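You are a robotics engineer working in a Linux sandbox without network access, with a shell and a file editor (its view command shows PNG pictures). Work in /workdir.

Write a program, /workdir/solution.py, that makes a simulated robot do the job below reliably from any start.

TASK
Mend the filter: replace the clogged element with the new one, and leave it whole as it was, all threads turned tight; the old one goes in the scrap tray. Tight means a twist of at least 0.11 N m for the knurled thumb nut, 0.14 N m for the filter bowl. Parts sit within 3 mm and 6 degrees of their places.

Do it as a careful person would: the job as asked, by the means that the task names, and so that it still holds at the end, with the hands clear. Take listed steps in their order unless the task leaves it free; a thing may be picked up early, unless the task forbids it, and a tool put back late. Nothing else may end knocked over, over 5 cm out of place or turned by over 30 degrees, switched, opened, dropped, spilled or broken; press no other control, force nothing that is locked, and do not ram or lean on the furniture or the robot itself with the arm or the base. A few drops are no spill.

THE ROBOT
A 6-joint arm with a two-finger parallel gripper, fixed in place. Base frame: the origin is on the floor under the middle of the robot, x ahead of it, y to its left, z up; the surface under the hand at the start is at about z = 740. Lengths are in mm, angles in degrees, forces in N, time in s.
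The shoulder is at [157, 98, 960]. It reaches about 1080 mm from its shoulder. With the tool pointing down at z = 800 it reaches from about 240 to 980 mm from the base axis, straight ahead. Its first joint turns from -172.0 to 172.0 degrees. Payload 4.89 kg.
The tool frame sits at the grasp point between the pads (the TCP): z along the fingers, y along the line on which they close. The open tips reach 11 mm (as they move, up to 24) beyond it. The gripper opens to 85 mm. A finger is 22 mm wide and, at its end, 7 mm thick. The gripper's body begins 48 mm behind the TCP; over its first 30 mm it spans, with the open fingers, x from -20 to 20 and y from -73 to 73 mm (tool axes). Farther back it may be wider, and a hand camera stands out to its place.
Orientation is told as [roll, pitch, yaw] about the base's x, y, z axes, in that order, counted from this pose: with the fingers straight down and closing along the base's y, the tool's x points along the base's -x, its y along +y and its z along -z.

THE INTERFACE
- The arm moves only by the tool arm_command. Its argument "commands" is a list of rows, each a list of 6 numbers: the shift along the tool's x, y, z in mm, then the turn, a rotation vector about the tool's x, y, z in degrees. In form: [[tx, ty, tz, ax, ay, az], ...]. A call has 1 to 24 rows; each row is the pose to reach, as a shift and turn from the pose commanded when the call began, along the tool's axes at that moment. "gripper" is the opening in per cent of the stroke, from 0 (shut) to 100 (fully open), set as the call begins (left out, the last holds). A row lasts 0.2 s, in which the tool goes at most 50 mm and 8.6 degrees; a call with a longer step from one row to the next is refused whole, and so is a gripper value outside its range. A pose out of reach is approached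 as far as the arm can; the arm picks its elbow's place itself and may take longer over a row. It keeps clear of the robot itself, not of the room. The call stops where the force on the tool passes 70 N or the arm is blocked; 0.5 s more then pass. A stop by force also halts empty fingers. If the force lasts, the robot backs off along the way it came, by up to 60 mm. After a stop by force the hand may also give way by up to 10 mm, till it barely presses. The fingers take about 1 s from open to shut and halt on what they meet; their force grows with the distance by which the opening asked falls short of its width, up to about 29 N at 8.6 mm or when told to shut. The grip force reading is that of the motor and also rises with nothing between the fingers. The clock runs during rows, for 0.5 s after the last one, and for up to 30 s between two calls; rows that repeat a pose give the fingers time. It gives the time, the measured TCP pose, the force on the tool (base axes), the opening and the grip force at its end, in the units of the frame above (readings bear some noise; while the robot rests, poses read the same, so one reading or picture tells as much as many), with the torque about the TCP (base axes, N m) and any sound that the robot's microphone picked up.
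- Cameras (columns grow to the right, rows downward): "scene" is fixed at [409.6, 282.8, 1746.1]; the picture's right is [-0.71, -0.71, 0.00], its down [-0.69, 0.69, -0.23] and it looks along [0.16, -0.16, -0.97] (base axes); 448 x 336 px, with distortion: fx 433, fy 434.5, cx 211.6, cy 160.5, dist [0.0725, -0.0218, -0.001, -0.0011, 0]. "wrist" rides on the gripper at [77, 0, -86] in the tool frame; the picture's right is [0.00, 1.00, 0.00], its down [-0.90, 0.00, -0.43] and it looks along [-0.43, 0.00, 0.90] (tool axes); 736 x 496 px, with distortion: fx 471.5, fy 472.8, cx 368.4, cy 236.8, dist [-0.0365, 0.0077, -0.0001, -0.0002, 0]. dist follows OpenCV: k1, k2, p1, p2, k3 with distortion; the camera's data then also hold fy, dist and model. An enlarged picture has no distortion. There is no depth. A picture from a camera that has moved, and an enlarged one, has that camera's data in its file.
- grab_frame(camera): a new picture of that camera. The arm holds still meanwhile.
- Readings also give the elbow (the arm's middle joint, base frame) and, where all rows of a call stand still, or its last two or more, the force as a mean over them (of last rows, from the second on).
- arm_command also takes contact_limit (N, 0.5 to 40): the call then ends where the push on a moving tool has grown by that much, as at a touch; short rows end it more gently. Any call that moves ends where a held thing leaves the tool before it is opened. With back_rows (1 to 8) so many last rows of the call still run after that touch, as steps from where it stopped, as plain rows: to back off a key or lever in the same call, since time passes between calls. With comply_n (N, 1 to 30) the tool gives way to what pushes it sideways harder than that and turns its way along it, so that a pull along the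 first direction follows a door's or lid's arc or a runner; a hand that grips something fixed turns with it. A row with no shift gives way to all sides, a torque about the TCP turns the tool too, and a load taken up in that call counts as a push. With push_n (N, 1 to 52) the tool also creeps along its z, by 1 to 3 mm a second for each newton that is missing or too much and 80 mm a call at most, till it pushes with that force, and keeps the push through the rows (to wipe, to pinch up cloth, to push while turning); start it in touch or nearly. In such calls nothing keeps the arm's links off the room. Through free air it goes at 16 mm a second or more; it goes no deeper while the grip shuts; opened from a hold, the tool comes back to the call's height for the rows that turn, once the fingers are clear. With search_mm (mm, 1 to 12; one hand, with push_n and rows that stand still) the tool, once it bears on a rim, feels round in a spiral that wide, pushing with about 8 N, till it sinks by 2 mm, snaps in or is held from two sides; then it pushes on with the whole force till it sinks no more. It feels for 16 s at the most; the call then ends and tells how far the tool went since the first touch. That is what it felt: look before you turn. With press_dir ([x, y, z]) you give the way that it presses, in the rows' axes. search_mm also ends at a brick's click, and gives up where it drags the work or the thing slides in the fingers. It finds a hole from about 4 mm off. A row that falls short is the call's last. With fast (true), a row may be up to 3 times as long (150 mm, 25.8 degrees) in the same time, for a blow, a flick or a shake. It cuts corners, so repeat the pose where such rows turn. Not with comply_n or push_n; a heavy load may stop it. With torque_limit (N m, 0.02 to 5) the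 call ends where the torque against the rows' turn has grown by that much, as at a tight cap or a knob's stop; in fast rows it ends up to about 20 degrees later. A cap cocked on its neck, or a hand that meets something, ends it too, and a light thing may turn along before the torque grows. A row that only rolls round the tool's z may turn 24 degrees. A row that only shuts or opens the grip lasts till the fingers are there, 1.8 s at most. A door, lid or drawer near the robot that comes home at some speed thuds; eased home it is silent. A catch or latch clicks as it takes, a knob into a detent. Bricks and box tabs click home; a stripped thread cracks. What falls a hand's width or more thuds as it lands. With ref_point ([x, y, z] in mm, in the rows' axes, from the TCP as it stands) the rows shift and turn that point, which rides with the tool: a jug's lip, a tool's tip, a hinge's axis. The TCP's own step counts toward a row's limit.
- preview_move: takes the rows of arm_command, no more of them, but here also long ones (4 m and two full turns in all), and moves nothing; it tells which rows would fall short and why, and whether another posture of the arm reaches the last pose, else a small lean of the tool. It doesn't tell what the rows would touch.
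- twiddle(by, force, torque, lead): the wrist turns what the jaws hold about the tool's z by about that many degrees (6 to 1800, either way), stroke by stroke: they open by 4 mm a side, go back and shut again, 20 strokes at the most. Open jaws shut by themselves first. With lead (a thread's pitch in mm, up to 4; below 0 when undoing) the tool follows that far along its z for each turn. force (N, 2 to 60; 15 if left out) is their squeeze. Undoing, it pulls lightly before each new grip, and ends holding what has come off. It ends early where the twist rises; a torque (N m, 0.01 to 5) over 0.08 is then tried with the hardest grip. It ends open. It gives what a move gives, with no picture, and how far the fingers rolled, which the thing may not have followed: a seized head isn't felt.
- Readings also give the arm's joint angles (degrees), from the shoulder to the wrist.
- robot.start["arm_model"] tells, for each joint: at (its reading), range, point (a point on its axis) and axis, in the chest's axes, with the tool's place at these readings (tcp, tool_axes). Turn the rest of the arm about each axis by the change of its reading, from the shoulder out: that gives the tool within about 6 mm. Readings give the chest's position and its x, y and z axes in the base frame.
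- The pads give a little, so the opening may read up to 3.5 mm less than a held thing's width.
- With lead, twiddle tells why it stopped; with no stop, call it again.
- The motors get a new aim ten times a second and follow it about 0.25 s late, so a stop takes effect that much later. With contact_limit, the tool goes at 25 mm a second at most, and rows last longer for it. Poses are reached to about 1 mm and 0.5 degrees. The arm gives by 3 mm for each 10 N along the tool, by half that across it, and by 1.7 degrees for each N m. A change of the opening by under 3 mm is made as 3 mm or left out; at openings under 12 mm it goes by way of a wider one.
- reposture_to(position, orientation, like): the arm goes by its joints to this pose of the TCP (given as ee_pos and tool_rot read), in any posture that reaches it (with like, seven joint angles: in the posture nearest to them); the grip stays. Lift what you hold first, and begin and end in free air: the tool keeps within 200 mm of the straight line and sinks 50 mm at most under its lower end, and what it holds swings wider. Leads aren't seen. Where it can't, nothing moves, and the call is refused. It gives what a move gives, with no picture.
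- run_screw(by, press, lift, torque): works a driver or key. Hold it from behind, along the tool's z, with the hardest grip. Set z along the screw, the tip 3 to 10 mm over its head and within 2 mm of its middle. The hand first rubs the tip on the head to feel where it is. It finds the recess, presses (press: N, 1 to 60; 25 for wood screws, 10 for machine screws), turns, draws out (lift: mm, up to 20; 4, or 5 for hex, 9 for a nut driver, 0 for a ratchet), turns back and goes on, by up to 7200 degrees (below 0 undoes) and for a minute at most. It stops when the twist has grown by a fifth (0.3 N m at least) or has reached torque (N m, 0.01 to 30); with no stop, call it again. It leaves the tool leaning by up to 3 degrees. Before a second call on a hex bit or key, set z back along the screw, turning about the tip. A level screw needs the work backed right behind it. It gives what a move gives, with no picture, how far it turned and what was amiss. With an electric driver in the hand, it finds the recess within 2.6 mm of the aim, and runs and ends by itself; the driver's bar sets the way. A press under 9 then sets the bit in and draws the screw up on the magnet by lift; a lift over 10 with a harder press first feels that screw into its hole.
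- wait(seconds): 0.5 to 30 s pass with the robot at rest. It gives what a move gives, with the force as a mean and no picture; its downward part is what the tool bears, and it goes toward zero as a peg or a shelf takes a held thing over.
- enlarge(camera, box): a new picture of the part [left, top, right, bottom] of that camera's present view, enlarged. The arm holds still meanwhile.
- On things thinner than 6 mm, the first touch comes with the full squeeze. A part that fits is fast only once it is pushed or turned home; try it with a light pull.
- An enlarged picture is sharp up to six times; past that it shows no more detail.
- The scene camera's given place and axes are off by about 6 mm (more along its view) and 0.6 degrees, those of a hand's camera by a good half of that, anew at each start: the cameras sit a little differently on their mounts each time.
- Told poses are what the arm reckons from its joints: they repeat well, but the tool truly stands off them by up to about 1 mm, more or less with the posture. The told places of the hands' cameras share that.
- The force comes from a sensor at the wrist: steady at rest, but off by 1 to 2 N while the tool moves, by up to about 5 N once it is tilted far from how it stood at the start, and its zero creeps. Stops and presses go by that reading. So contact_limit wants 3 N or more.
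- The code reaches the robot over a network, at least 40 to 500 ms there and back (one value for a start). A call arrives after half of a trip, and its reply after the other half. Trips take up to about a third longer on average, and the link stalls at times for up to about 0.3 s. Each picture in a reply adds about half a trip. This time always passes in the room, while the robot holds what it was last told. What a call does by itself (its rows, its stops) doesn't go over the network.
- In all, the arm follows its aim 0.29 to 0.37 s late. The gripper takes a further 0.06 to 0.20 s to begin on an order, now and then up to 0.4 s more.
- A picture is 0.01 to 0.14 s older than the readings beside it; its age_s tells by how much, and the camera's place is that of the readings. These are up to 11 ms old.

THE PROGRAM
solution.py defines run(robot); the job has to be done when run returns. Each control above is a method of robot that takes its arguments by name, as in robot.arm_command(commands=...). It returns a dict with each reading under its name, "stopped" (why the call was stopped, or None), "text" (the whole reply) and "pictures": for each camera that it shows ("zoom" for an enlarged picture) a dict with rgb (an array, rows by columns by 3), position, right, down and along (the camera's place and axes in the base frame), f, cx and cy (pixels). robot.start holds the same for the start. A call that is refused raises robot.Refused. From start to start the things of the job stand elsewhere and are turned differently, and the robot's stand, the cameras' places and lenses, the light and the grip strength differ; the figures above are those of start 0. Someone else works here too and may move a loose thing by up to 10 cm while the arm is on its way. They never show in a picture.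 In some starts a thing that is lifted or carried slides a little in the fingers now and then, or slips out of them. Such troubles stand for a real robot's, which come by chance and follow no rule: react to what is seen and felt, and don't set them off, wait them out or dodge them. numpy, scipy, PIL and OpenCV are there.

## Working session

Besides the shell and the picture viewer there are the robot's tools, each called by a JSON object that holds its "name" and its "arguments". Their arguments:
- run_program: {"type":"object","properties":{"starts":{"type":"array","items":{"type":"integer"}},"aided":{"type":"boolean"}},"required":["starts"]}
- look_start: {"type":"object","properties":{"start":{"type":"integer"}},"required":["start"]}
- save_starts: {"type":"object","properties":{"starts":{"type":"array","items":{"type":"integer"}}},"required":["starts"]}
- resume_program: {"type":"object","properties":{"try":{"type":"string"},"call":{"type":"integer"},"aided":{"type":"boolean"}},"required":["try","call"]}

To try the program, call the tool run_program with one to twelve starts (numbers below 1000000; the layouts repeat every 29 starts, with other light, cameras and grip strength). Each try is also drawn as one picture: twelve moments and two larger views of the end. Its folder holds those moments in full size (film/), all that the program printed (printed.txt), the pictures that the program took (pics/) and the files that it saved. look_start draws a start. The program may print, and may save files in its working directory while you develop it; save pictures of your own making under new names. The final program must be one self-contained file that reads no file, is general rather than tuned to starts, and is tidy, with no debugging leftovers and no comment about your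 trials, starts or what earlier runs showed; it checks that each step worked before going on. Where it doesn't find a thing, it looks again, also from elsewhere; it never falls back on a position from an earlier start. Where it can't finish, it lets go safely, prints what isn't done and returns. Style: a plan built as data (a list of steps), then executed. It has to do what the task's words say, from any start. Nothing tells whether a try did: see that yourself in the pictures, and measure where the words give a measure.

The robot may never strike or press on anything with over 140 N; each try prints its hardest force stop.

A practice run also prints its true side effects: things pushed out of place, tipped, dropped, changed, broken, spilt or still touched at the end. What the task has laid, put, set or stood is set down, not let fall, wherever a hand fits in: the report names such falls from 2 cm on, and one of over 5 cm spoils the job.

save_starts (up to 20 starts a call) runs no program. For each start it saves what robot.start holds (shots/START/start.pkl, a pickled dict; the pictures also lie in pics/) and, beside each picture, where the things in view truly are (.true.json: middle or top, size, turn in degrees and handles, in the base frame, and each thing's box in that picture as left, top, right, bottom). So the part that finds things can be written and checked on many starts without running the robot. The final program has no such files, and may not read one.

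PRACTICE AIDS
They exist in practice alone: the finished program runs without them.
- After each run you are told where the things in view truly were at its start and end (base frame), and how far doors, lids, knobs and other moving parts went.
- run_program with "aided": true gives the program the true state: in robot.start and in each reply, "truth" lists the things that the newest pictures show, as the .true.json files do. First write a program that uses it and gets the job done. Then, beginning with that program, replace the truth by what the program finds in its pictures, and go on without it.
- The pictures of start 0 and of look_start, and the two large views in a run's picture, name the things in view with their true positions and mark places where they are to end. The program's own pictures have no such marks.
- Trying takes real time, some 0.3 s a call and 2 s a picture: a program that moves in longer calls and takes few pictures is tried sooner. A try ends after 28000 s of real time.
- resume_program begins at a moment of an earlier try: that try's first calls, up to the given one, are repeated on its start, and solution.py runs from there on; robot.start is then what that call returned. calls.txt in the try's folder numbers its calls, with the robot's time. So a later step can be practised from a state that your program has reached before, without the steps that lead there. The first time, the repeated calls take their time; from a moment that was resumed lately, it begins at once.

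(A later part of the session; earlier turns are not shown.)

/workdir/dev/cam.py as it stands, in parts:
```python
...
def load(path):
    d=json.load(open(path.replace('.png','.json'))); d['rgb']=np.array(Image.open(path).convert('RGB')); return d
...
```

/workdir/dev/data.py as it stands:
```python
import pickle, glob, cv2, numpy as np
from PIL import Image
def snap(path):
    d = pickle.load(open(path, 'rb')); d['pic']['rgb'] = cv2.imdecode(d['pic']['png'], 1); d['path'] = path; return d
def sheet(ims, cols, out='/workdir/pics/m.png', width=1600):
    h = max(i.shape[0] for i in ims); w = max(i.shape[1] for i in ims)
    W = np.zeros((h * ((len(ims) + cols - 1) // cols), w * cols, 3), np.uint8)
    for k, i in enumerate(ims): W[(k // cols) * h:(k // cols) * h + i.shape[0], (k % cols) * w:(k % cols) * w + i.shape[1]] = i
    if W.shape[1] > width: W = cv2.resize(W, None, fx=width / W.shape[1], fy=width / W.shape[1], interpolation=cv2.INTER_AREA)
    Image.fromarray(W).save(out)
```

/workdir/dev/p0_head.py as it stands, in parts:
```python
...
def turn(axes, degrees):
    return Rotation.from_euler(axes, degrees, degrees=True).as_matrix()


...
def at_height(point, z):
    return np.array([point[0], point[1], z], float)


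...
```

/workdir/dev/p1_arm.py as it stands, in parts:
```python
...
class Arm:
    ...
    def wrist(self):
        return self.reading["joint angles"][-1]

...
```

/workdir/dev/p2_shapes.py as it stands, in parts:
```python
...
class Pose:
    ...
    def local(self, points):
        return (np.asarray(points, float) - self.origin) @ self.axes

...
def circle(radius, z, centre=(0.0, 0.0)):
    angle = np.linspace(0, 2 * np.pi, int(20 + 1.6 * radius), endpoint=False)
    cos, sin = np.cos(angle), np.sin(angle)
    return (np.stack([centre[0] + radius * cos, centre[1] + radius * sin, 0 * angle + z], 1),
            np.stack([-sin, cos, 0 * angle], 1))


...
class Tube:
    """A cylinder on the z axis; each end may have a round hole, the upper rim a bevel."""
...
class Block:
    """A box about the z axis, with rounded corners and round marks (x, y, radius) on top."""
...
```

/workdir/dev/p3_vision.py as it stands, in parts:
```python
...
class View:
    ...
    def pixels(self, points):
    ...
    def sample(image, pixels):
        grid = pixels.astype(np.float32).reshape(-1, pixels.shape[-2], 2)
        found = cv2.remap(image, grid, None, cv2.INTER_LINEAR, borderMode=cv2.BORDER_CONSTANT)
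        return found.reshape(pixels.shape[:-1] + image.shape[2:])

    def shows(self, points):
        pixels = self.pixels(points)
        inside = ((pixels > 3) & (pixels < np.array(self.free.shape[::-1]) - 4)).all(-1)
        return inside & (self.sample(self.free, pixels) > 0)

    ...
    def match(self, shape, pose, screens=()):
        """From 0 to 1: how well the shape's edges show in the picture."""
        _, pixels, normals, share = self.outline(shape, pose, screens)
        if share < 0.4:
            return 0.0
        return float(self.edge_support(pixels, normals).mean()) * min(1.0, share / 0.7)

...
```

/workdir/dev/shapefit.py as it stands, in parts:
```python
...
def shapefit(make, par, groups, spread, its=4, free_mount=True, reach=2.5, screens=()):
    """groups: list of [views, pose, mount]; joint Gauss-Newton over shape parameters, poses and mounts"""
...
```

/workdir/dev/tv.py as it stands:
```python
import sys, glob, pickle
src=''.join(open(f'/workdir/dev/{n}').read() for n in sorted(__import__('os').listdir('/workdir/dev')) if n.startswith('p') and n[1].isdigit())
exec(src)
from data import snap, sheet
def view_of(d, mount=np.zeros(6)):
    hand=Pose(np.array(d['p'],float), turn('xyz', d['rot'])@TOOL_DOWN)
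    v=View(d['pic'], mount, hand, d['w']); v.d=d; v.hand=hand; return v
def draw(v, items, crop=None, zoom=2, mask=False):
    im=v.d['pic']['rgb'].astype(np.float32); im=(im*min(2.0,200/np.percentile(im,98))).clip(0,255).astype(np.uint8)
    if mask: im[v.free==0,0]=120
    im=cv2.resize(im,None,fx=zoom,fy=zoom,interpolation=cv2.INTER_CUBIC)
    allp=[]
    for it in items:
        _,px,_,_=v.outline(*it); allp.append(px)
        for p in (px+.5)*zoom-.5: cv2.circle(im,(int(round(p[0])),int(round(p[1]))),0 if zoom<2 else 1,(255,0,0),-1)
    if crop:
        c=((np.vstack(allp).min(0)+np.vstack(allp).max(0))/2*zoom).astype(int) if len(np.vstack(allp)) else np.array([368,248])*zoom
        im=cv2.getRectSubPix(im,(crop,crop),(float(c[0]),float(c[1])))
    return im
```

View /workdir/pics/m.png

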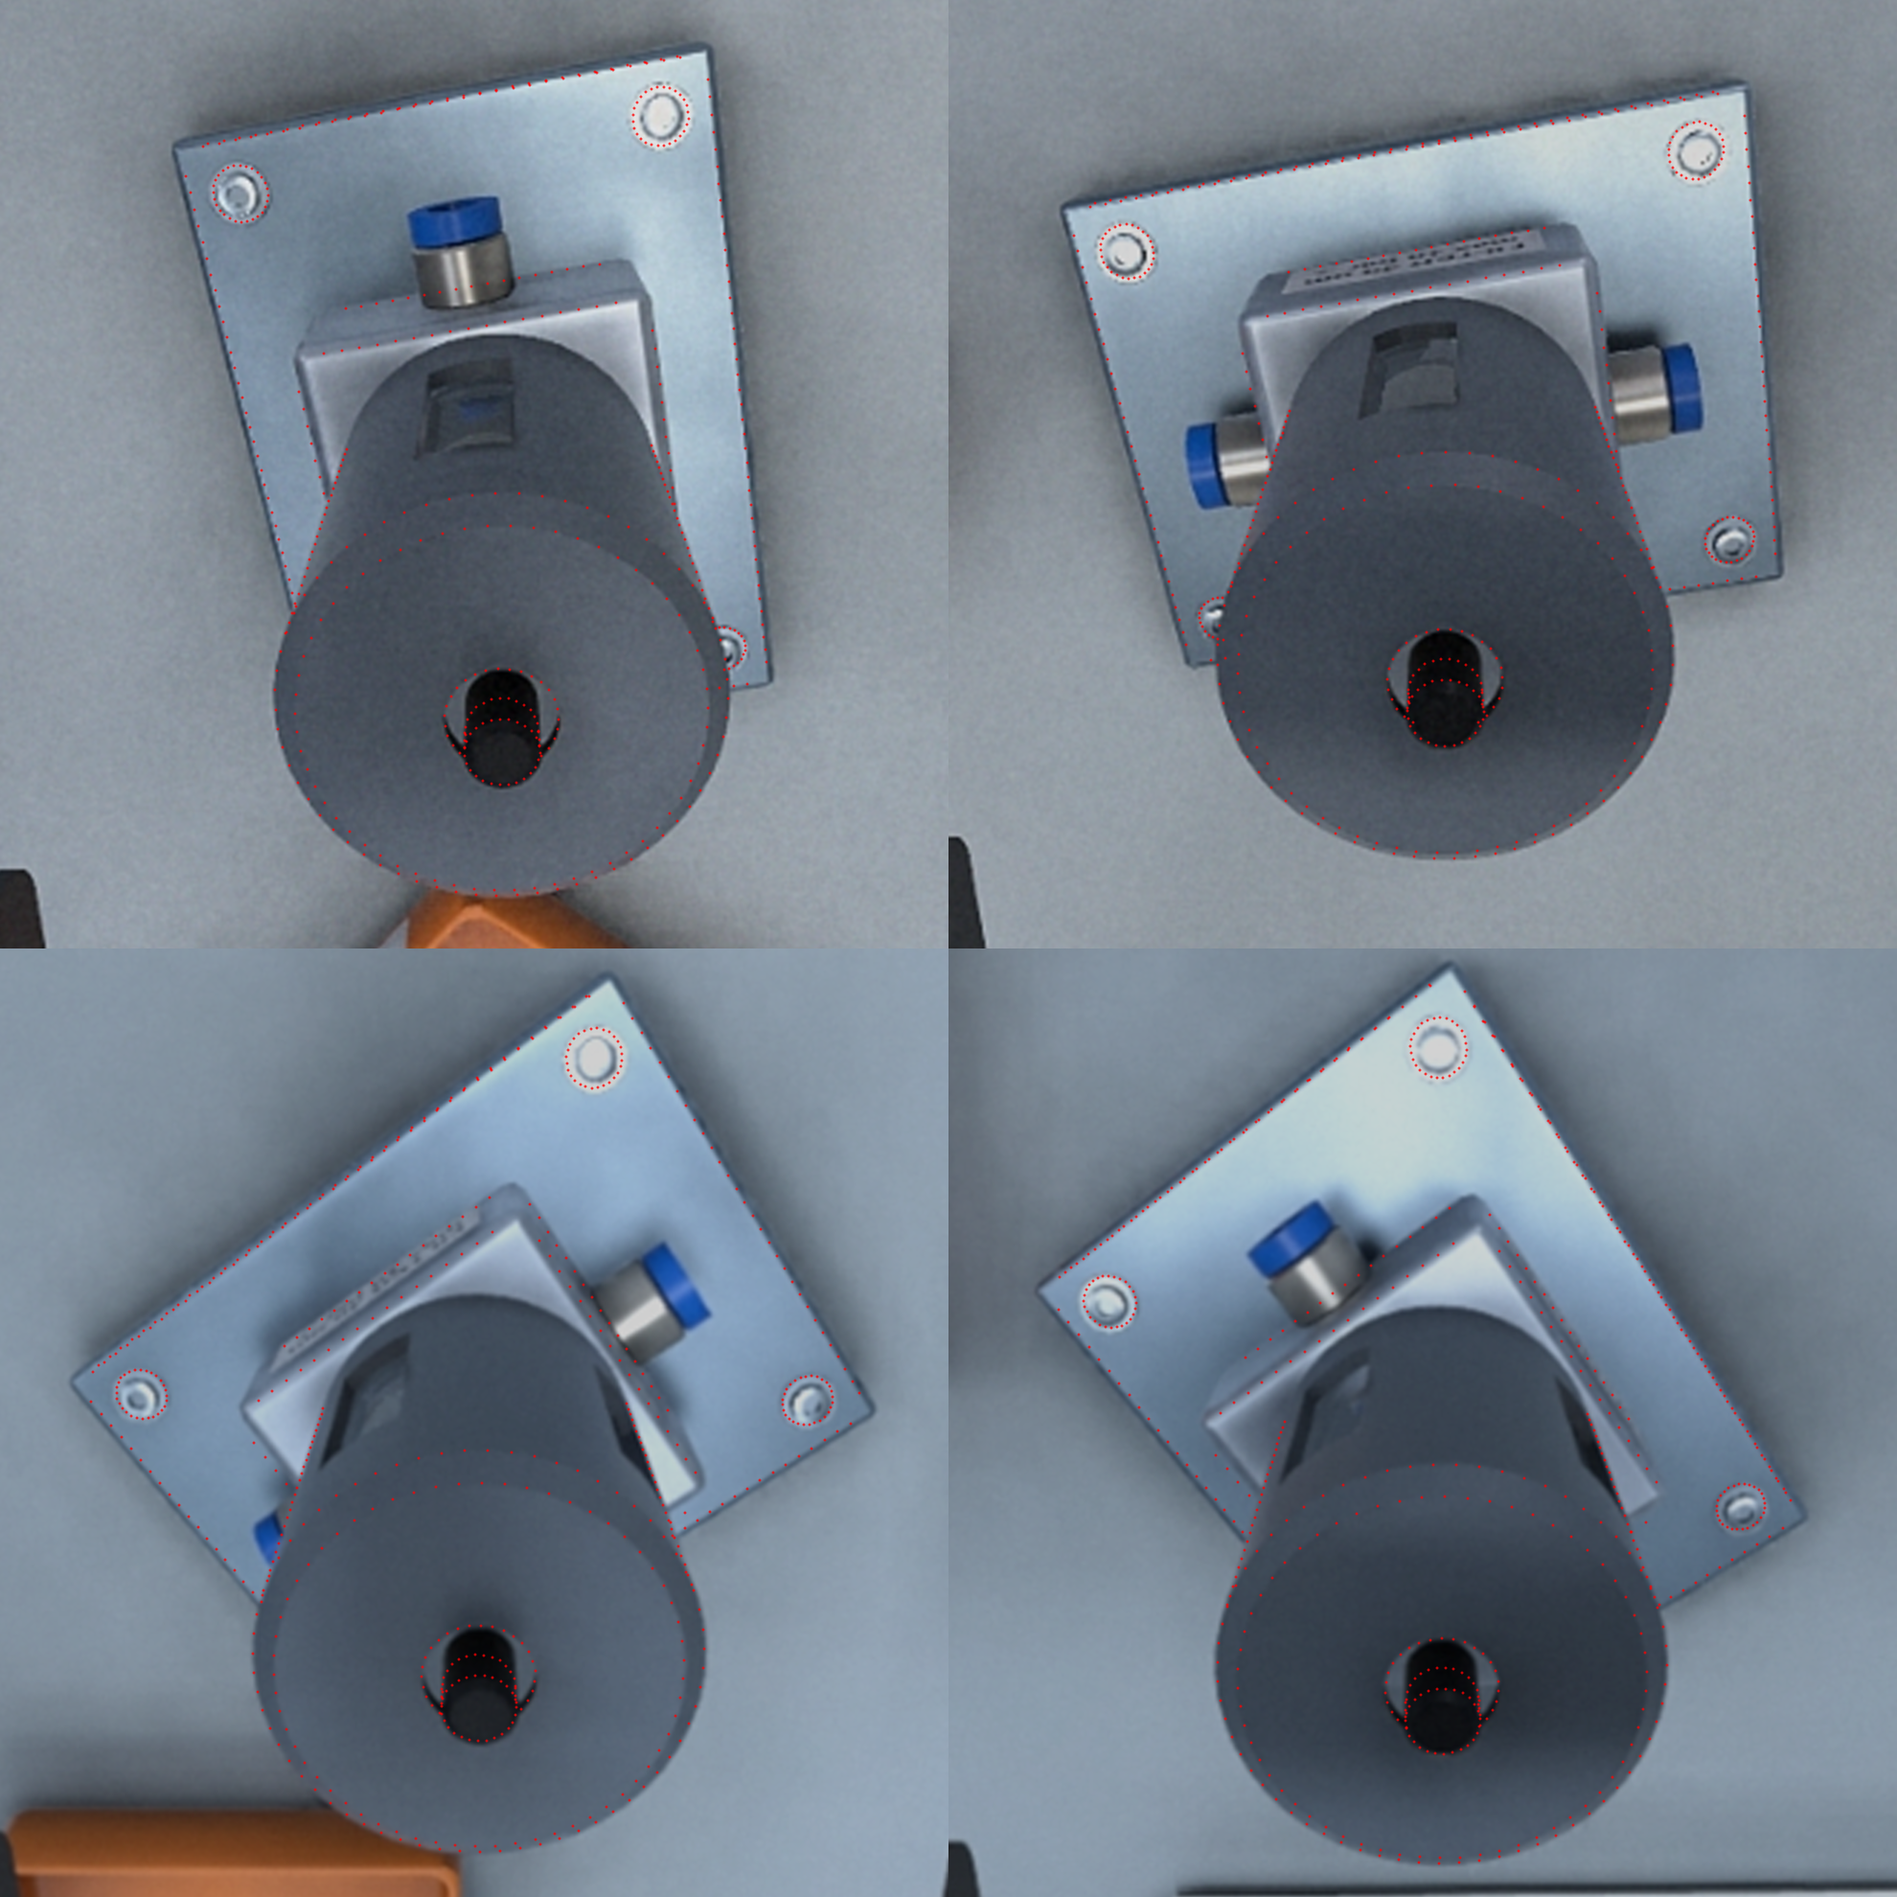

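```bash
cd /workdir/dev; cat > t2.py <<'E'
from shapefit import *
def make(L,W,pz,sx,sy,sr,bl,bw,gr,bev,hole,kr,kz,bz):
    return (Block(L,W,0,pz,3,tuple((a*sx,b*sy,sr) for a in(-1,1) for b in(-1,1))),Block(bl,bw,pz,bz,4),Tube(gr,46.2,130,(0,hole),bev),Tube(kr,129,kz))
par=dict(L=130,W=100,pz=10,sx=55,sy=40,sr=6,bl=63,bw=63,gr=28,bev=3,hole=7,kr=4.3,kz=138,bz=45.5)
groups=[]
for r in sorted(glob.glob('../runs/01[45]*')):
    ds=[snap(f) for f in sorted(glob.glob(r+'/snap*filter*'))]
    t=ds[0]['T']['filter head']; vs=[view_of(d) for d in ds]
    p0=Pose(at_height(t['centre'],740),turn('z',t['yaw'])); m=np.zeros(6)
    p=fit(make(**par),p0,vs,[5,5,0,0,0,5],(14,10,7,4,2.5,2,2),mount=m)
    groups.append([vs,p,m])
par=shapefit(make,par,groups,[5,5,0,0,0,5],6)
for vs,p,m in groups:
    t=vs[0].d['T']['filter head']
    print(np.round(p.origin-at_height(t['centre'],740),2),np.round(m*[1,1,1,57.3,57.3,57.3],2),[round(v.match(make(**par),p),2) for v in vs])
print(vs[0].d['T'])
for v in vs: print(v.d['p'], v.d['rot'], np.round(v.hand.local(v.told.origin),2), v.d['pic'].get('age_s'), v.focus, v.centre, v.lens)
E
python t2.py
```

```text
{'L': 129.78, 'W': 99.46, 'pz': 10.68, 'sx': 55.09, 'sy': 39.95, 'sr': 5.69, 'bl': 62.87, 'bw': 62.99, 'gr': 28.21, 'bev': 3.3, 'hole': 7.0, 'kr': 4.39, 'kz': 137.93, 'bz': 45.69} 0.235 [-0.23  1.51 -1.79  0.54  0.01  0.07]
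{'L': 129.26, 'W': 98.8, 'pz': 11.53, 'sx': 54.95, 'sy': 39.77, 'sr': 5.57, 'bl': 62.51, 'bw': 62.65, 'gr': 28.19, 'bev': 3.01, 'hole': 6.97, 'kr': 4.39, 'kz': 138.08, 'bz': 46.52} 0.252 [-0.22  0.93 -2.33  0.37  0.    0.05]
{'L': 128.51, 'W': 98.1, 'pz': 12.22, 'sx': 54.68, 'sy': 39.55, 'sr': 5.51, 'bl': 61.99, 'bw': 62.16, 'gr': 28.12, 'bev': 2.97, 'hole': 6.96, 'kr': 4.39, 'kz': 138.01, 'bz': 47.5} 0.266 [-0.23  0.54 -2.53  0.21  0.    0.02]
{'L': 128.36, 'W': 97.92, 'pz': 12.04, 'sx': 54.65, 'sy': 39.54, 'sr': 5.48, 'bl': 61.75, 'bw': 61.93, 'gr': 28.09, 'bev': 2.92, 'hole': 6.97, 'kr': 4.39, 'kz': 137.99, 'bz': 47.93} 0.273 [-0.2   0.26 -2.18  0.11 -0.01  0.02]
{'L': 127.94, 'W': 97.62, 'pz': 12.19, 'sx': 54.5, 'sy': 39.44, 'sr': 5.43, 'bl': 61.43, 'bw': 61.61, 'gr': 28.05, 'bev': 2.92, 'hole': 6.96, 'kr': 4.39, 'kz': 137.92, 'bz': 48.57} 0.277 [-0.2   0.1  -2.15  0.05 -0.01  0.02]
{'L': 127.44, 'W': 97.3, 'pz': 12.54, 'sx': 54.3, 'sy': 39.31, 'sr': 5.35, 'bl': 61.1, 'bw': 61.22, 'gr': 27.99, 'bev': 2.91, 'hole': 6.96, 'kr': 4.39, 'kz': 137.86, 'bz': 49.34} 0.283 [-0.19 -0.12 -1.91 -0.02 -0.01  0.02]
[ 0.1  -0.72 -0.  ] [ 0.46 -3.23 -6.41 -0.58  0.24 -0.28] [0.76, 0.79, 0.77, 0.78]
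[-0.57 -0.01 -0.  ] [-0.83 -0.09 -3.71 -0.05 -0.19 -0.07] [0.79, 0.78, 0.77, 0.76]
[-0.06  0.02  0.  ] [2.15 0.54 1.83 0.12 0.1  0.05] [0.81, 0.79, 0.79, 0.8]
[-0.42  0.3  -0.  ] [ 2.64  1.2  -0.89  0.12  0.27  0.06] [0.84, 0.76, 0.8, 0.75]
[ 0.71 -0.13  0.  ] [-0.69  0.75  4.16  0.14 -0.07 -0.02] [0.86, 0.86, 0.8, 0.85]
[ 0.24  0.79 -0.  ] [-1.09 -0.65 -5.2  -0.03 -0.26  0.28] [0.87, 0.83, 0.83, 0.83]
[-0.27  0.4  -0.  ] [-0.91  4.69 -8.28 -0.45 -0.04  0.32] [0.82, 0.78, 0.77, 0.8]
[ 0.76  0.25 -0.  ] [-0.88 -3.81 -2.97 -0.05 -0.14  0.02] [0.85, 0.86, 0.81, 0.83]
[ 0.03 -0.19  0.  ] [-1.83 -1.61 -0.04  0.22  0.04 -0.07] [0.84, 0.87, 0.83, 0.83]
[-0.25 -0.31  0.  ] [-2.82  0.06  3.56 -0.05 -0.02  0.03] [0.85, 0.86, 0.87, 0.82]
[ 0.59  0.59 -0.  ] [ 1.52 -0.52 -4.99 -0.04  0.06 -0.17] [0.87, 0.86, 0.84, 0.83]
[-0.35  1.79 -0.  ] [-0.12 -0.44 -0.69  0.21  0.18  0.1 ] [0.83, 0.78, 0.77, 0.79]
[ 0.49 -0.37 -0.  ] [-0.13  1.5  -1.2   0.14 -0.28  0.03] [0.84, 0.8, 0.8, 0.79]
{'filter head': {'name': 'filter head', 'centre': [664.0, 225.0, 796.0], 'size': [130.0, 100.0, 112.0], 'yaw': -78.0, 'tilt': 0, 'foot_top_z': [740.0, 852.0]}, 'new element': {'name': 'new element', 'centre': [665.0, 405.0, 754.0], 'size': [28.0, 28.0, 38.0], 'yaw': -170.0, 'tilt': 90, 'foot_top_z': [734.0, 774.0]}, 'filter bowl': {'name': 'filter bowl', 'centre': [664.0, 225.0, 833.0], 'size': [49.0, 49.0, 93.0], 'yaw': -78.0, 'tilt': 0, 'foot_top_z': [786.0, 879.0]}, 'bowl guard': {'name': 'bowl guard', 'centre': [664.0, 225.0, 828.0], 'size': [56.0, 56.0, 84.0], 'yaw': -78.0, 'tilt': 0, 'foot_top_z': [786.0, 870.0]}, 'clogged element': {'name': 'clogged element', 'centre': [664.0, 225.0, 815.0], 'size': [28.0, 28.0, 38.0], 'yaw': -78.0, 'tilt': 0, 'foot_top_z': [796.0, 834.0]}, 'scrap tray': {'name': 'scrap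 tray', 'centre': [673.0, 47.0, 752.0], 'size': [110.0, 110.0, 25.0], 'yaw': -75.0, 'tilt': 0, 'foot_top_z': [740.0, 765.0]}, 'knurled thumb nut': {'name': 'knurled thumb nut', 'centre': [664.0, 225.0, 851.0], 'size': [22.0, 22.0, 13.0], 'yaw': -78.0, 'tilt': 0, 'foot_top_z': [845.0, 858.0]}, 'filter service board': {'name': 'filter service board', 'centre': [682.0, 565.0, 747.0], 'size': [220.0, 160.0, 14.0], 'yaw': -65.0, 'tilt': 0, 'foot_top_z': [740.0, 754.0]}, 'air filter leaflet': {'name': 'air filter leaflet', 'centre': [966.0, 253.0, 873.0], 'size': [420.0, 193.0, 265.0], 'yaw': -99.0, 'tilt': 0, 'foot_top_z': [740.0, 1005.0]}}
[634.0, 225.1, 1029.8] [0.1, 0.1, 0.0] [ 76.85   0.35 -86.27] 0.025 [471.5 472.8] [368.4 236.8] [-0.0365  0.0077 -0.0001 -0.0002  0.    ]
[664.2, 224.8, 924.9] [-0.2, 0.1, -89.9] [ 7.645e+01  3.000e-02 -8.647e+01] 0.031 [471.5 472.8] [368.4 236.8] [-0.0365  0.0077 -0.0001 -0.0002  0.    ]
[663.9, 225.1, 925.0] [-0.1, -0.1, 90.0] [ 7.685e+01  5.000e-02 -8.623e+01] 0.026 [471.5 472.8] [368.4 236.8] [-0.0365  0.0077 -0.0001 -0.0002  0.    ]
[663.9, 224.9, 925.0] [-0.3, -0.1, 0.1] [ 76.65  -0.12 -86.33] 0.022 [471.5 472.8] [368.4 236.8] [-0.0365  0.0077 -0.0001 -0.0002  0.    ]
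```

```bash
cd /workdir/dev; cat > t0.py <<'E'
from tv import *
from PIL import Image
ims=[]
for f in sorted(glob.glob('../runs/0*_start0/pics/*wrist.png')):
    if '/000_' in f or '014_' in f.split('/')[2] or '004_' in f.split('/')[2]: continue
    im=np.array(Image.open(f).convert('RGB'))[:, 120:616].copy()
    cv2.putText(im,f[8:11]+'/'+f.split('/')[-1][:3],(5,20),0,.7,(255,255,0),2); ims.append(im)
sheet(ims[2:],5,width=2000)
E
python t0.py
```

```text
(no output)
```

View /workdir/pics/m.png

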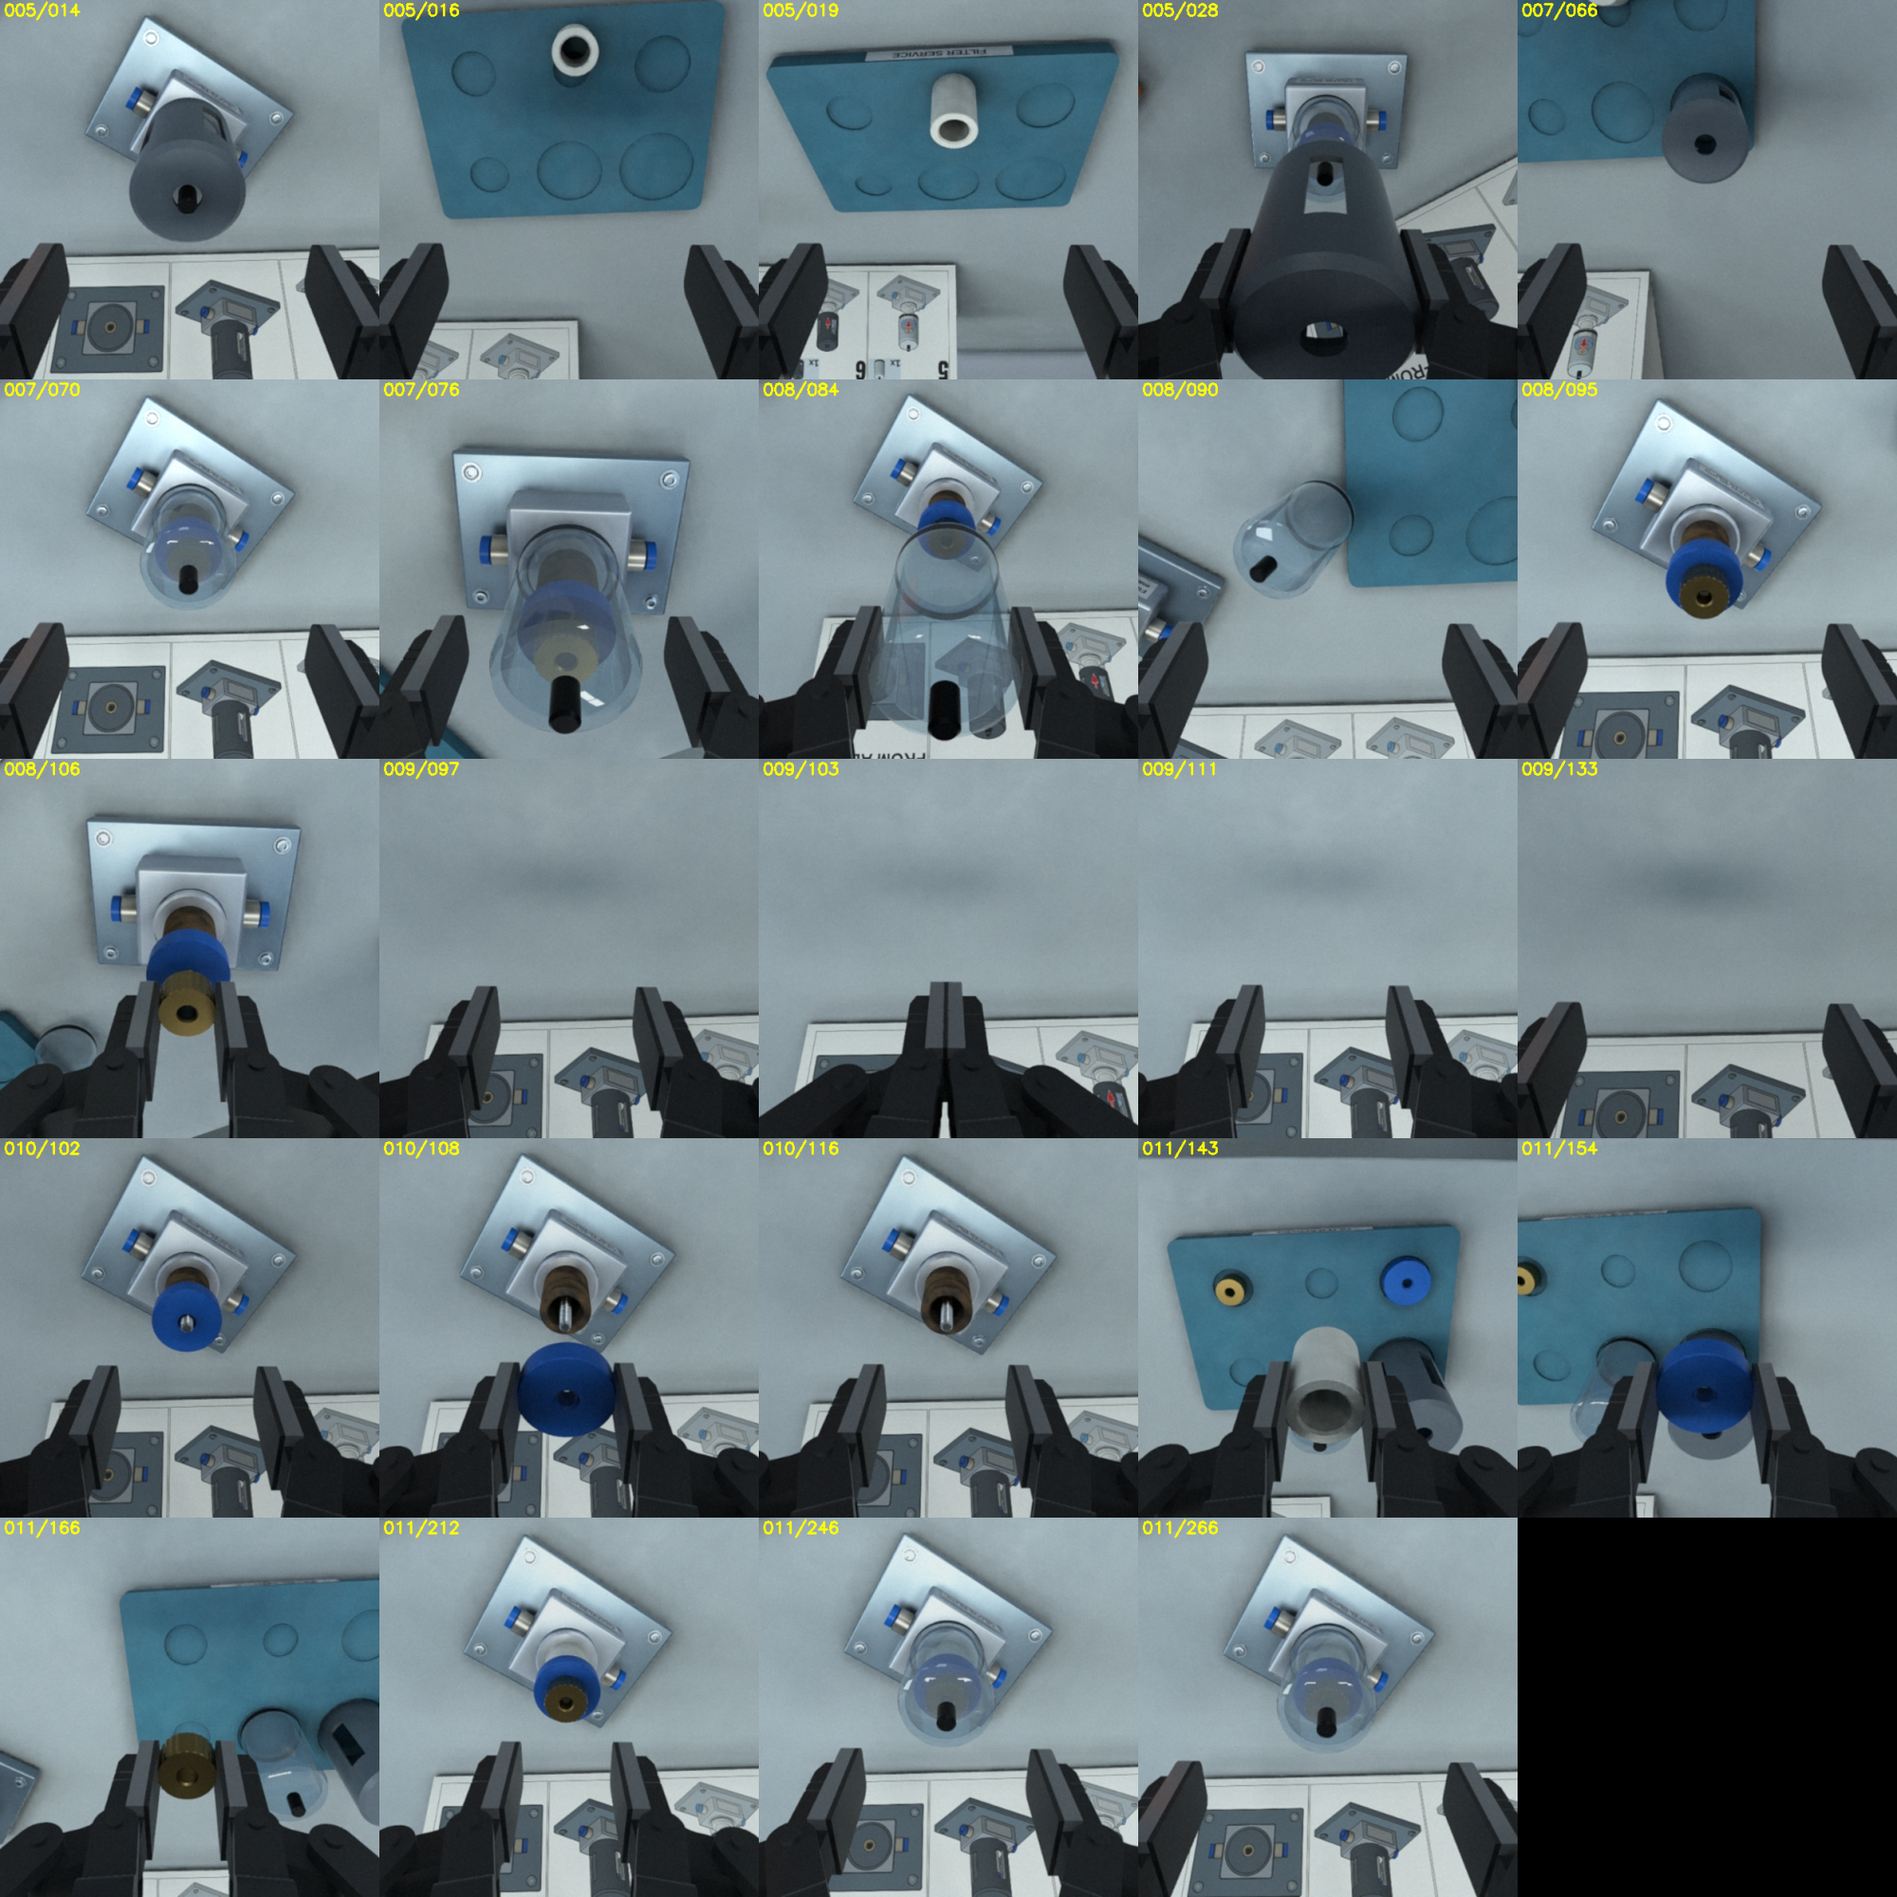

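```bash
cd /workdir/runs; grep -l twiddle */calls.txt; grep -n twiddle */calls.txt | head -20; grep -n -i "rolled\|twid" */printed.txt | cut -c1-260 | head -20; tail -45 011_start0/printed.txt | cut -c1-200
```

```text
007_start0/calls.txt
008_start0/calls.txt
007_start0/calls.txt:59:59 160.9 s twiddle
008_start0/calls.txt:59:59 160.9 s twiddle
008_start0/calls.txt:61:61 174.9 s twiddle
008_start0/calls.txt:79:79 266.4 s twiddle
008_start0/calls.txt:80:80 330.1 s twiddle
008_start0/calls.txt:81:81 393.6 s twiddle
008_start0/calls.txt:82:82 412.0 s twiddle
007_start0/printed.txt:58:59 twid by=-1800 force=40 lead=-2 t 160.9 p 686.3 139.5 860.4 r -0.3 0.8 150.4 F 0.11 0.05 -0.44 T -0.04 0.03 -0.01 w 72.8 g 0.1 j6 -149.8 fingers rolled: -691.0 strokes: 6
008_start0/printed.txt:2:2 twid by=-1800 force=30 lead=-1.5 t 174.9 p 686.2 139.8 863.6 r -0.1 0.2 149.9 F 0.3 0.2 -0.9 T -0.02 0.05 -0.02 w 48.8 g 28.5 j6 -149.4 fingers rolled: -150.0 strokes: 2 stopped: it has come off its thread and is still held
008_start0/printed.txt:15:fingers rolled: -150.0
008_start0/printed.txt:35:20 twid by=-1800 force=30 lead=-1.0 t 266.4 p 686.1 139.2 873.8 r -0.5 0.4 150.4 F 0.05 -0.29 -0.56 T 0.06 0.01 -0.01 w 32.8 g 0.0 j6 -150.0 fingers rolled: -691.0 strokes: 6
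008_start0/printed.txt:37:21 twid by=-1800 force=30 lead=-1.0 t 330.1 p 685.3 140.1 876.6 r -0.1 0.3 150.6 F 0.19 -0.34 -0.93 T 0.03 0.02 -0.01 w 32.8 g 0.0 j6 -150.0 fingers rolled: -720.0 strokes: 5
008_start0/printed.txt:39:22 twid by=-1800 force=30 lead=-1.0 t 393.6 p 686.0 139.4 880.2 r -0.7 -0.2 150.5 F 0.42 -0.52 -0.28 T 0.08 0.06 -0.01 w 32.8 g 0.1 j6 -150.3 fingers rolled: -720.0 strokes: 5
008_start0/printed.txt:41:23 twid by=-1800 force=30 lead=-1.0 t 412.0 p 685.8 139.6 885.8 r -0.7 -0.2 150.5 F 0.1 -0.5 -1.1 T 0.06 0.01 -0.02 w 22.0 g 28.9 j6 -150.2 fingers rolled: -180.0 strokes: 2 stopped: it has come off its thread and is still held
73 686.0 140.2 870.0 y 160 F 0.4 -0.2 -0.1 T 0.01 w 48.8
74 685.4 139.9 855.9 y 160 F 0.6 -0.9 0.1 T 0.0 w 48.8 stopped in row 12: touch
75 685.4 139.9 855.9 y 160 F 0.5 -0.6 0.1 T 0.0 w 48.8
76 685.6 139.9 854.0 y -159 F -0.2 0.0 -0.5 T 0.05 w 48.8
   TRUE filter bowl [([685.0, 140.0, 835.0], 159.0, 0)]
77 685.6 139.9 854.0 y -159 F -0.4 -0.2 -1.1 T 0.02 w 48.8 stopped in row 4: touch
78 685.6 140.0 854.0 y -159 F -0.2 -0.0 -0.6 T 0.03 w 48.8
79 685.5 140.2 854.3 y 160 F 0.4 -0.7 -0.4 T 0.0 w 58.0
80 685.5 140.1 854.3 y 160 F 0.4 -0.8 -0.6 T 0.0 w 58.0
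81 685.8 139.7 852.8 y -160 F 0.6 -0.4 -0.1 T 0.02 w 48.8
   TRUE filter bowl [([685.0, 140.0, 833.0], -161.0, 0)]
82 685.7 139.9 852.8 y 161 F 0.1 -0.7 -0.2 T -0.01 w 58.0
83 685.7 139.8 852.8 y 161 F 0.2 -0.7 -0.3 T -0.01 w 58.0
84 685.8 139.3 852.7 y 96 F -0.5 -0.6 -0.8 T -0.14 w 48.8 stopped in row 7: the torque grew by the amount asked
   TRUE filter bowl [([685.0, 140.0, 833.0], 135.0, 0)]
85 685.7 139.3 852.7 y 95 F 0.0 -0.5 -0.5 T 0.14 w 48.8
86 685.7 139.3 852.7 y 92 F 0.7 -0.9 -0.2 T 0.17 w 48.8
87 685.7 139.3 852.7 y 90 F 0.6 -0.8 -0.4 T 0.19 w 48.8
88 685.7 139.3 852.7 y 88 F -0.3 -0.7 -0.5 T 0.21 w 48.8
89 685.7 139.3 852.6 y 85 F 0.4 -0.6 -0.7 T 0.23 w 48.8
90 685.7 139.3 852.6 y 83 F 0.0 -0.7 -0.3 T 0.25 w 48.8
91 685.6 139.3 852.6 y 80 F 0.2 -0.6 -0.5 T 0.24 w 48.8
92 685.6 139.3 852.6 y 78 F 0.6 -1.0 -0.1 T 0.5 w 48.8
93 685.6 139.3 852.6 y 77 F 0.4 -0.6 -0.0 T -0.01 w 60.8
94 686.2 139.6 930.3 y 77 F 0.2 0.0 -0.9 T -0.03 w 60.8
95 686.3 139.9 929.8 y 0 F 0.4 -0.2 -0.1 T -0.03 w 60.8
97 627.5 496.0 928.9 y 90 F 0.0 -0.6 -0.3 T -0.01 w 76.8
98 626.9 495.7 817.0 y 90 F 0.5 0.1 0.3 T 0.02 w 76.8
99 626.9 495.7 817.0 y 90 F 0.2 -0.1 0.7 T 0.02 w 56.4
100 626.8 495.9 958.3 y 90 F 0.0 0.1 -0.5 T -0.01 w 5.6 stopped in row 4: the held thing left the tool
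101 686.0 139.8 960.4 y 0 F 0.0 -0.6 -0.2 T -0.02 w 0.0
102 686.1 140.0 944.9 y 0 F 0.3 0.0 0.3 T 0.0 w 0.0
103 686.4 139.5 903.6 y 0 F 0.3 -0.6 0.8 T 0.02 w 0.0 stopped in row 2: touch
104 686.4 139.5 903.6 y 0 F 0.6 -0.4 0.8 T 0.01 w 0.0 stopped in row 3: touch
105 686.4 139.5 903.6 y 0 F 0.3 -0.5 2.7 T 0.01 w 0.0
106 686.4 139.5 903.6 y 0 F -0.2 -0.3 4.9 T 0.01 w 0.0
107 686.4 139.5 903.5 y 0 F -0.7 -0.5 7.2 T 0.01 w 0.0
108 686.4 139.5 903.5 y 0 F -1.2 -0.4 9.4 T 0.02 w 0.0
109 686.4 139.5 903.5 y 0 F -1.7 -0.4 11.2 T 0.01 w 0.0
110 686.4 139.5 903.5 y 0 F -2.3 -0.5 13.8 T 0.02 w 0.0
111 686.4 139.5 903.5 y 0 F -2.7 -0.7 15.6 T 0.01 w 0.0
112 686.5 139.5 903.5 y 0 F -3.1 -0.6 17.9 T 0.02 w 0.0
113 686.4 139.4 903.7 y 0 F 0.5 -0.3 0.2 T 0.01 w 85.2
114 686.1 139.7 924.9 y 0 F 0.4 -0.6 -0.5 T -0.01 w 85.2
   TRUE guard [([627.0, 494.0, 794.0], -34.0, 0)]
```

```bash
cd /workdir/dev; cat > t3.py <<'E'
from tv import *
def col(v,pts,white):
    ok=v.shows(pts)
    if ok.mean()<.7: return None
    c=np.log((np.median(v.sample(v.rgb,v.pixels(pts[ok])),0)+6)/(white+6))
    return np.array([c[0]-c[1],c[2]-c[1],c.mean()])
R={}
for r in sorted(glob.glob('../runs/01[45]*')):
    T=pickle.load(open(r+'/T.pkl','rb')); vs=[view_of(snap(f)) for f in sorted(glob.glob(r+'/snap*'))]
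    white=np.median(np.vstack([v.rgb[v.free>0] for v in vs[:2]]),0); print(r[-8:],white.round(), round(vs[0].noise,5))
    for v in vs:
        for n,z,rad in (('scrap tray',744,30),('filter service board',754,70),('bowl guard',870,17),('new element',None,11.5),('filter head',750,58)):
            if n not in T: continue
            t=T[n]; pts=circle(rad,0)[0]+at_height(t['centre'],z or t['centre'][2]+19)
            if n=='new element' and t['tilt']>45: pts=circle(7,0)[0]+at_height(t['centre'],766); n='lying'
            c=col(v,pts,white)
            if c is not None: R.setdefault((n,v.d['tag']),[]).append(c)
for k,c in sorted(R.items()): print(k,len(c),np.mean(c,0).round(2),np.std(c,0).round(2),np.min(c,0).round(2),np.max(c,0).round(2))
from PIL import Image
white=np.array([139,152,160.])
for f,pts in (('011_start0/pics/143_wrist.png',[(120+1240/1932*2000*496/400-3*496,1310/1932*2000*496/400-3*496),(120+1420/1932*2000*496/400-3*496,1300/1932*2000*496/400-3*496),(368,270),(368,20+40)]),('010_start0/pics/116_wrist.png',[(368,185),(345,215)]),('010_start0/pics/108_wrist.png',[(368,300)]),('011_start0/pics/166_wrist.png',[(368,310),(510,375)]),('008_start0/pics/090_wrist.png',[(283,248),(270,200)]),('011_start0/pics/212_wrist.png',[(355,228),(368,195)])):
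    im=cv2.GaussianBlur(np.array(Image.open('../runs/'+f).convert('RGB')).astype(np.float32),(0,0),1)
    for x,y in pts:
        c=np.log((im[int(y),int(x)]+6)/(white+6)); print(f,int(x),int(y),im[int(y),int(x)].round(),np.round([c[0]-c[1],c[2]-c[1],c.mean()],2))
E
python t3.py
```

```text
4_start0 [129. 143. 150.] 0.00298
5_start1 [154. 162. 172.] 0.00497
_start10 [179. 179. 174.] 0.00501
_start13 [130. 140. 151.] 0.00535
_start14 [132. 137. 151.] 0.00119
_start15 [167. 185. 203.] 0.00112
_start17 [141. 159. 173.] 0.00225
_start21 [150. 150. 149.] 0.00098
_start24 [143. 156. 165.] 0.00107
5_start3 [145. 154. 163.] 0.00152
5_start4 [144. 150. 150.] 0.00158Traceback (most recent call last):
  File "/workdir/dev/t3.py", line 9, in <module>
    T=pickle.load(open(r+'/T.pkl','rb')); vs=[view_of(snap(f)) for f in sorted(glob.glob(r+'/snap*'))]
                  ~~~~^^^^^^^^^^^^^^^^^
FileNotFoundError: [Errno 2] No such file or directory: '../runs/015_start7/T.pkl'
```

```bash
cd /workdir/dev; cat ../runs/015_start7/printed.txt | tail -5; sed -i "s|T=pickle.load(open(r+'/T.pkl','rb')); vs=\(.*\)$|vs=\1; T=vs[-1].d['T']|" t3.py; python t3.py | tail -n +14
```

```text
    ~~~~~~^^^
  File "solution.py", line 185, in note
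    s.say('      TRUE', t['name'], *[int(v) for v in t['centre']], 'yaw', int(t['yaw']), 'tilt', t['tilt'])
                                                                              ~^^^^^^^
KeyError: 'yaw'
('bowl guard', 'filter') 52 [-0.05  0.06 -0.56] [0.02 0.02 0.2 ] [-0.11  0.03 -0.97] [-0.01  0.1  -0.19]
('bowl guard', 'survey') 20 [-0.03  0.04 -0.27] [0.02 0.01 0.07] [-0.08  0.03 -0.36] [-0.01  0.06 -0.13]
('filter head', 'filter') 52 [-0.05  0.03 -0.16] [0.03 0.03 0.1 ] [-0.12 -0.01 -0.34] [-0.01  0.1   0.11]
('filter head', 'survey') 23 [-0.06  0.04 -0.18] [0.03 0.03 0.15] [-0.13 -0.01 -0.5 ] [-0.01  0.1   0.23]
('filter head', 'tray') 7 [-0.06  0.04 -0.24] [0.03 0.03 0.1 ] [-0.11  0.01 -0.41] [-0.03  0.07 -0.13]
('filter service board', 'board') 13 [-0.43  0.12 -0.48] [0.02 0.   0.09] [-0.46  0.11 -0.66] [-0.4   0.13 -0.29]
('filter service board', 'element') 3 [-0.44  0.13 -0.58] [0.01 0.02 0.03] [-0.46  0.11 -0.62] [-0.42  0.15 -0.54]
('filter service board', 'filter') 4 [-0.44  0.13 -0.45] [0.01 0.   0.06] [-0.46  0.12 -0.5 ] [-0.43  0.13 -0.35]
('filter service board', 'survey') 15 [-0.43  0.12 -0.45] [0.02 0.01 0.07] [-0.48  0.11 -0.57] [-0.39  0.13 -0.31]
('lying', 'board') 2 [ 0.04 -0.06  0.46] [0.   0.   0.08] [ 0.04 -0.06  0.38] [ 0.04 -0.06  0.53]
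('lying', 'element') 6 [ 0.02 -0.04  0.1 ] [0.02 0.01 0.11] [-0.   -0.05 -0.07] [ 0.04 -0.02  0.26]
('lying', 'filter') 10 [ 0.03 -0.05  0.33] [0.02 0.02 0.11] [-0.01 -0.06  0.05] [ 0.05 -0.    0.45]
('lying', 'survey') 9 [ 0.03 -0.05  0.23] [0.02 0.02 0.26] [-0.03 -0.06 -0.48] [0.05 0.01 0.42]
('new element', 'board') 6 [ 0.03 -0.05  0.12] [0.01 0.02 0.2 ] [ 0.   -0.07 -0.25] [ 0.05 -0.02  0.31]
('new element', 'element') 6 [ 0.01 -0.03 -0.07] [0.02 0.01 0.07] [-0.01 -0.05 -0.19] [ 0.03 -0.01  0.  ]
('new element', 'filter') 4 [ 0.02 -0.05  0.2 ] [0.05 0.02 0.14] [-0.07 -0.07 -0.03] [ 0.06 -0.01  0.35]
('new element', 'survey') 9 [ 0.02 -0.05  0.17] [0.02 0.01 0.1 ] [-0.01 -0.06  0.02] [ 0.04 -0.03  0.34]
('scrap tray', 'filter') 29 [ 0.58 -0.52 -0.27] [0.03 0.07 0.08] [ 0.51 -0.73 -0.39] [ 0.63 -0.39 -0.09]
('scrap tray', 'survey') 18 [ 0.54 -0.47 -0.16] [0.05 0.06 0.09] [ 0.4  -0.57 -0.32] [ 0.6  -0.38  0.01]
('scrap tray', 'tray') 12 [ 0.55 -0.47 -0.27] [0.03 0.05 0.09] [ 0.48 -0.55 -0.43] [ 0.61 -0.39 -0.11]
011_start0/pics/143_wrist.png 223 193 [139. 131.  91.] [ 0.15 -0.4  -0.23]
011_start0/pics/143_wrist.png 454 180 [ 39.  93. 174.] [-0.7   0.55 -0.52]
011_start0/pics/143_wrist.png 368 270 [139. 150. 151.] [ 0.01 -0.04 -0.02]
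011_start0/pics/143_wrist.png 368 60 [129. 145. 153.] [-0.03  0.   -0.05]
010_start0/pics/116_wrist.png 368 185 [55. 47. 36.] [ 0.22 -0.27 -1.11]
010_start0/pics/116_wrist.png 345 215 [41. 34. 27.] [ 0.23 -0.24 -1.37]
010_start0/pics/108_wrist.png 368 300 [ 15.  49. 103.] [-0.9   0.63 -1.14]
011_start0/pics/166_wrist.png 368 310 [44. 39. 22.] [ 0.19 -0.52 -1.36]
011_start0/pics/166_wrist.png 510 375 [ 7. 11. 14.] [-0.17  0.12 -2.24]
008_start0/pics/090_wrist.png 283 248 [11. 15. 17.] [-0.11  0.08 -2.05]
008_start0/pics/090_wrist.png 270 200 [103. 125. 139.] [-0.1   0.05 -0.2 ]
011_start0/pics/212_wrist.png 355 228 [53. 47. 27.] [ 0.19 -0.54 -1.2 ]
011_start0/pics/212_wrist.png 368 195 [ 32.  74. 143.] [-0.65  0.57 -0.7 ]
```

```bash
cd /workdir/runs; ls 011_start0/film 015_start13/film; python - <<'E'
import glob,sys
sys.path.insert(0,'../dev')
from data import *
fs=sorted(glob.glob('011_start0/film/*'))
ims=[np.array(Image.open(f).convert('RGB')) for f in fs]
print([i.shape for i in ims])
sheet(ims[4:12],4,width=2000)
E
```

```text
011_start0/film:
00_0s.png
01_24s.png
02_50s.png
03_71s.png
04_98s.png
05_124s.png
06_160s.png
07_197s.png
08_248s.png
09_294s.png
10_377s.png
11_461s.png

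015_start13/film:
00_0s.png
01_6s.png
02_6s.png
03_13s.png
04_19s.png
05_19s.png
06_24s.png
07_24s.png
08_31s.png
09_38s.png
10_38s.png
11_38s.png
[(400, 640, 3), (400, 640, 3), (400, 640, 3), (400, 640, 3), (400, 640, 3), (400, 640, 3), (400, 640, 3), (400, 640, 3), (400, 640, 3), (400, 640, 3), (400, 640, 3), (400, 640, 3)]
```

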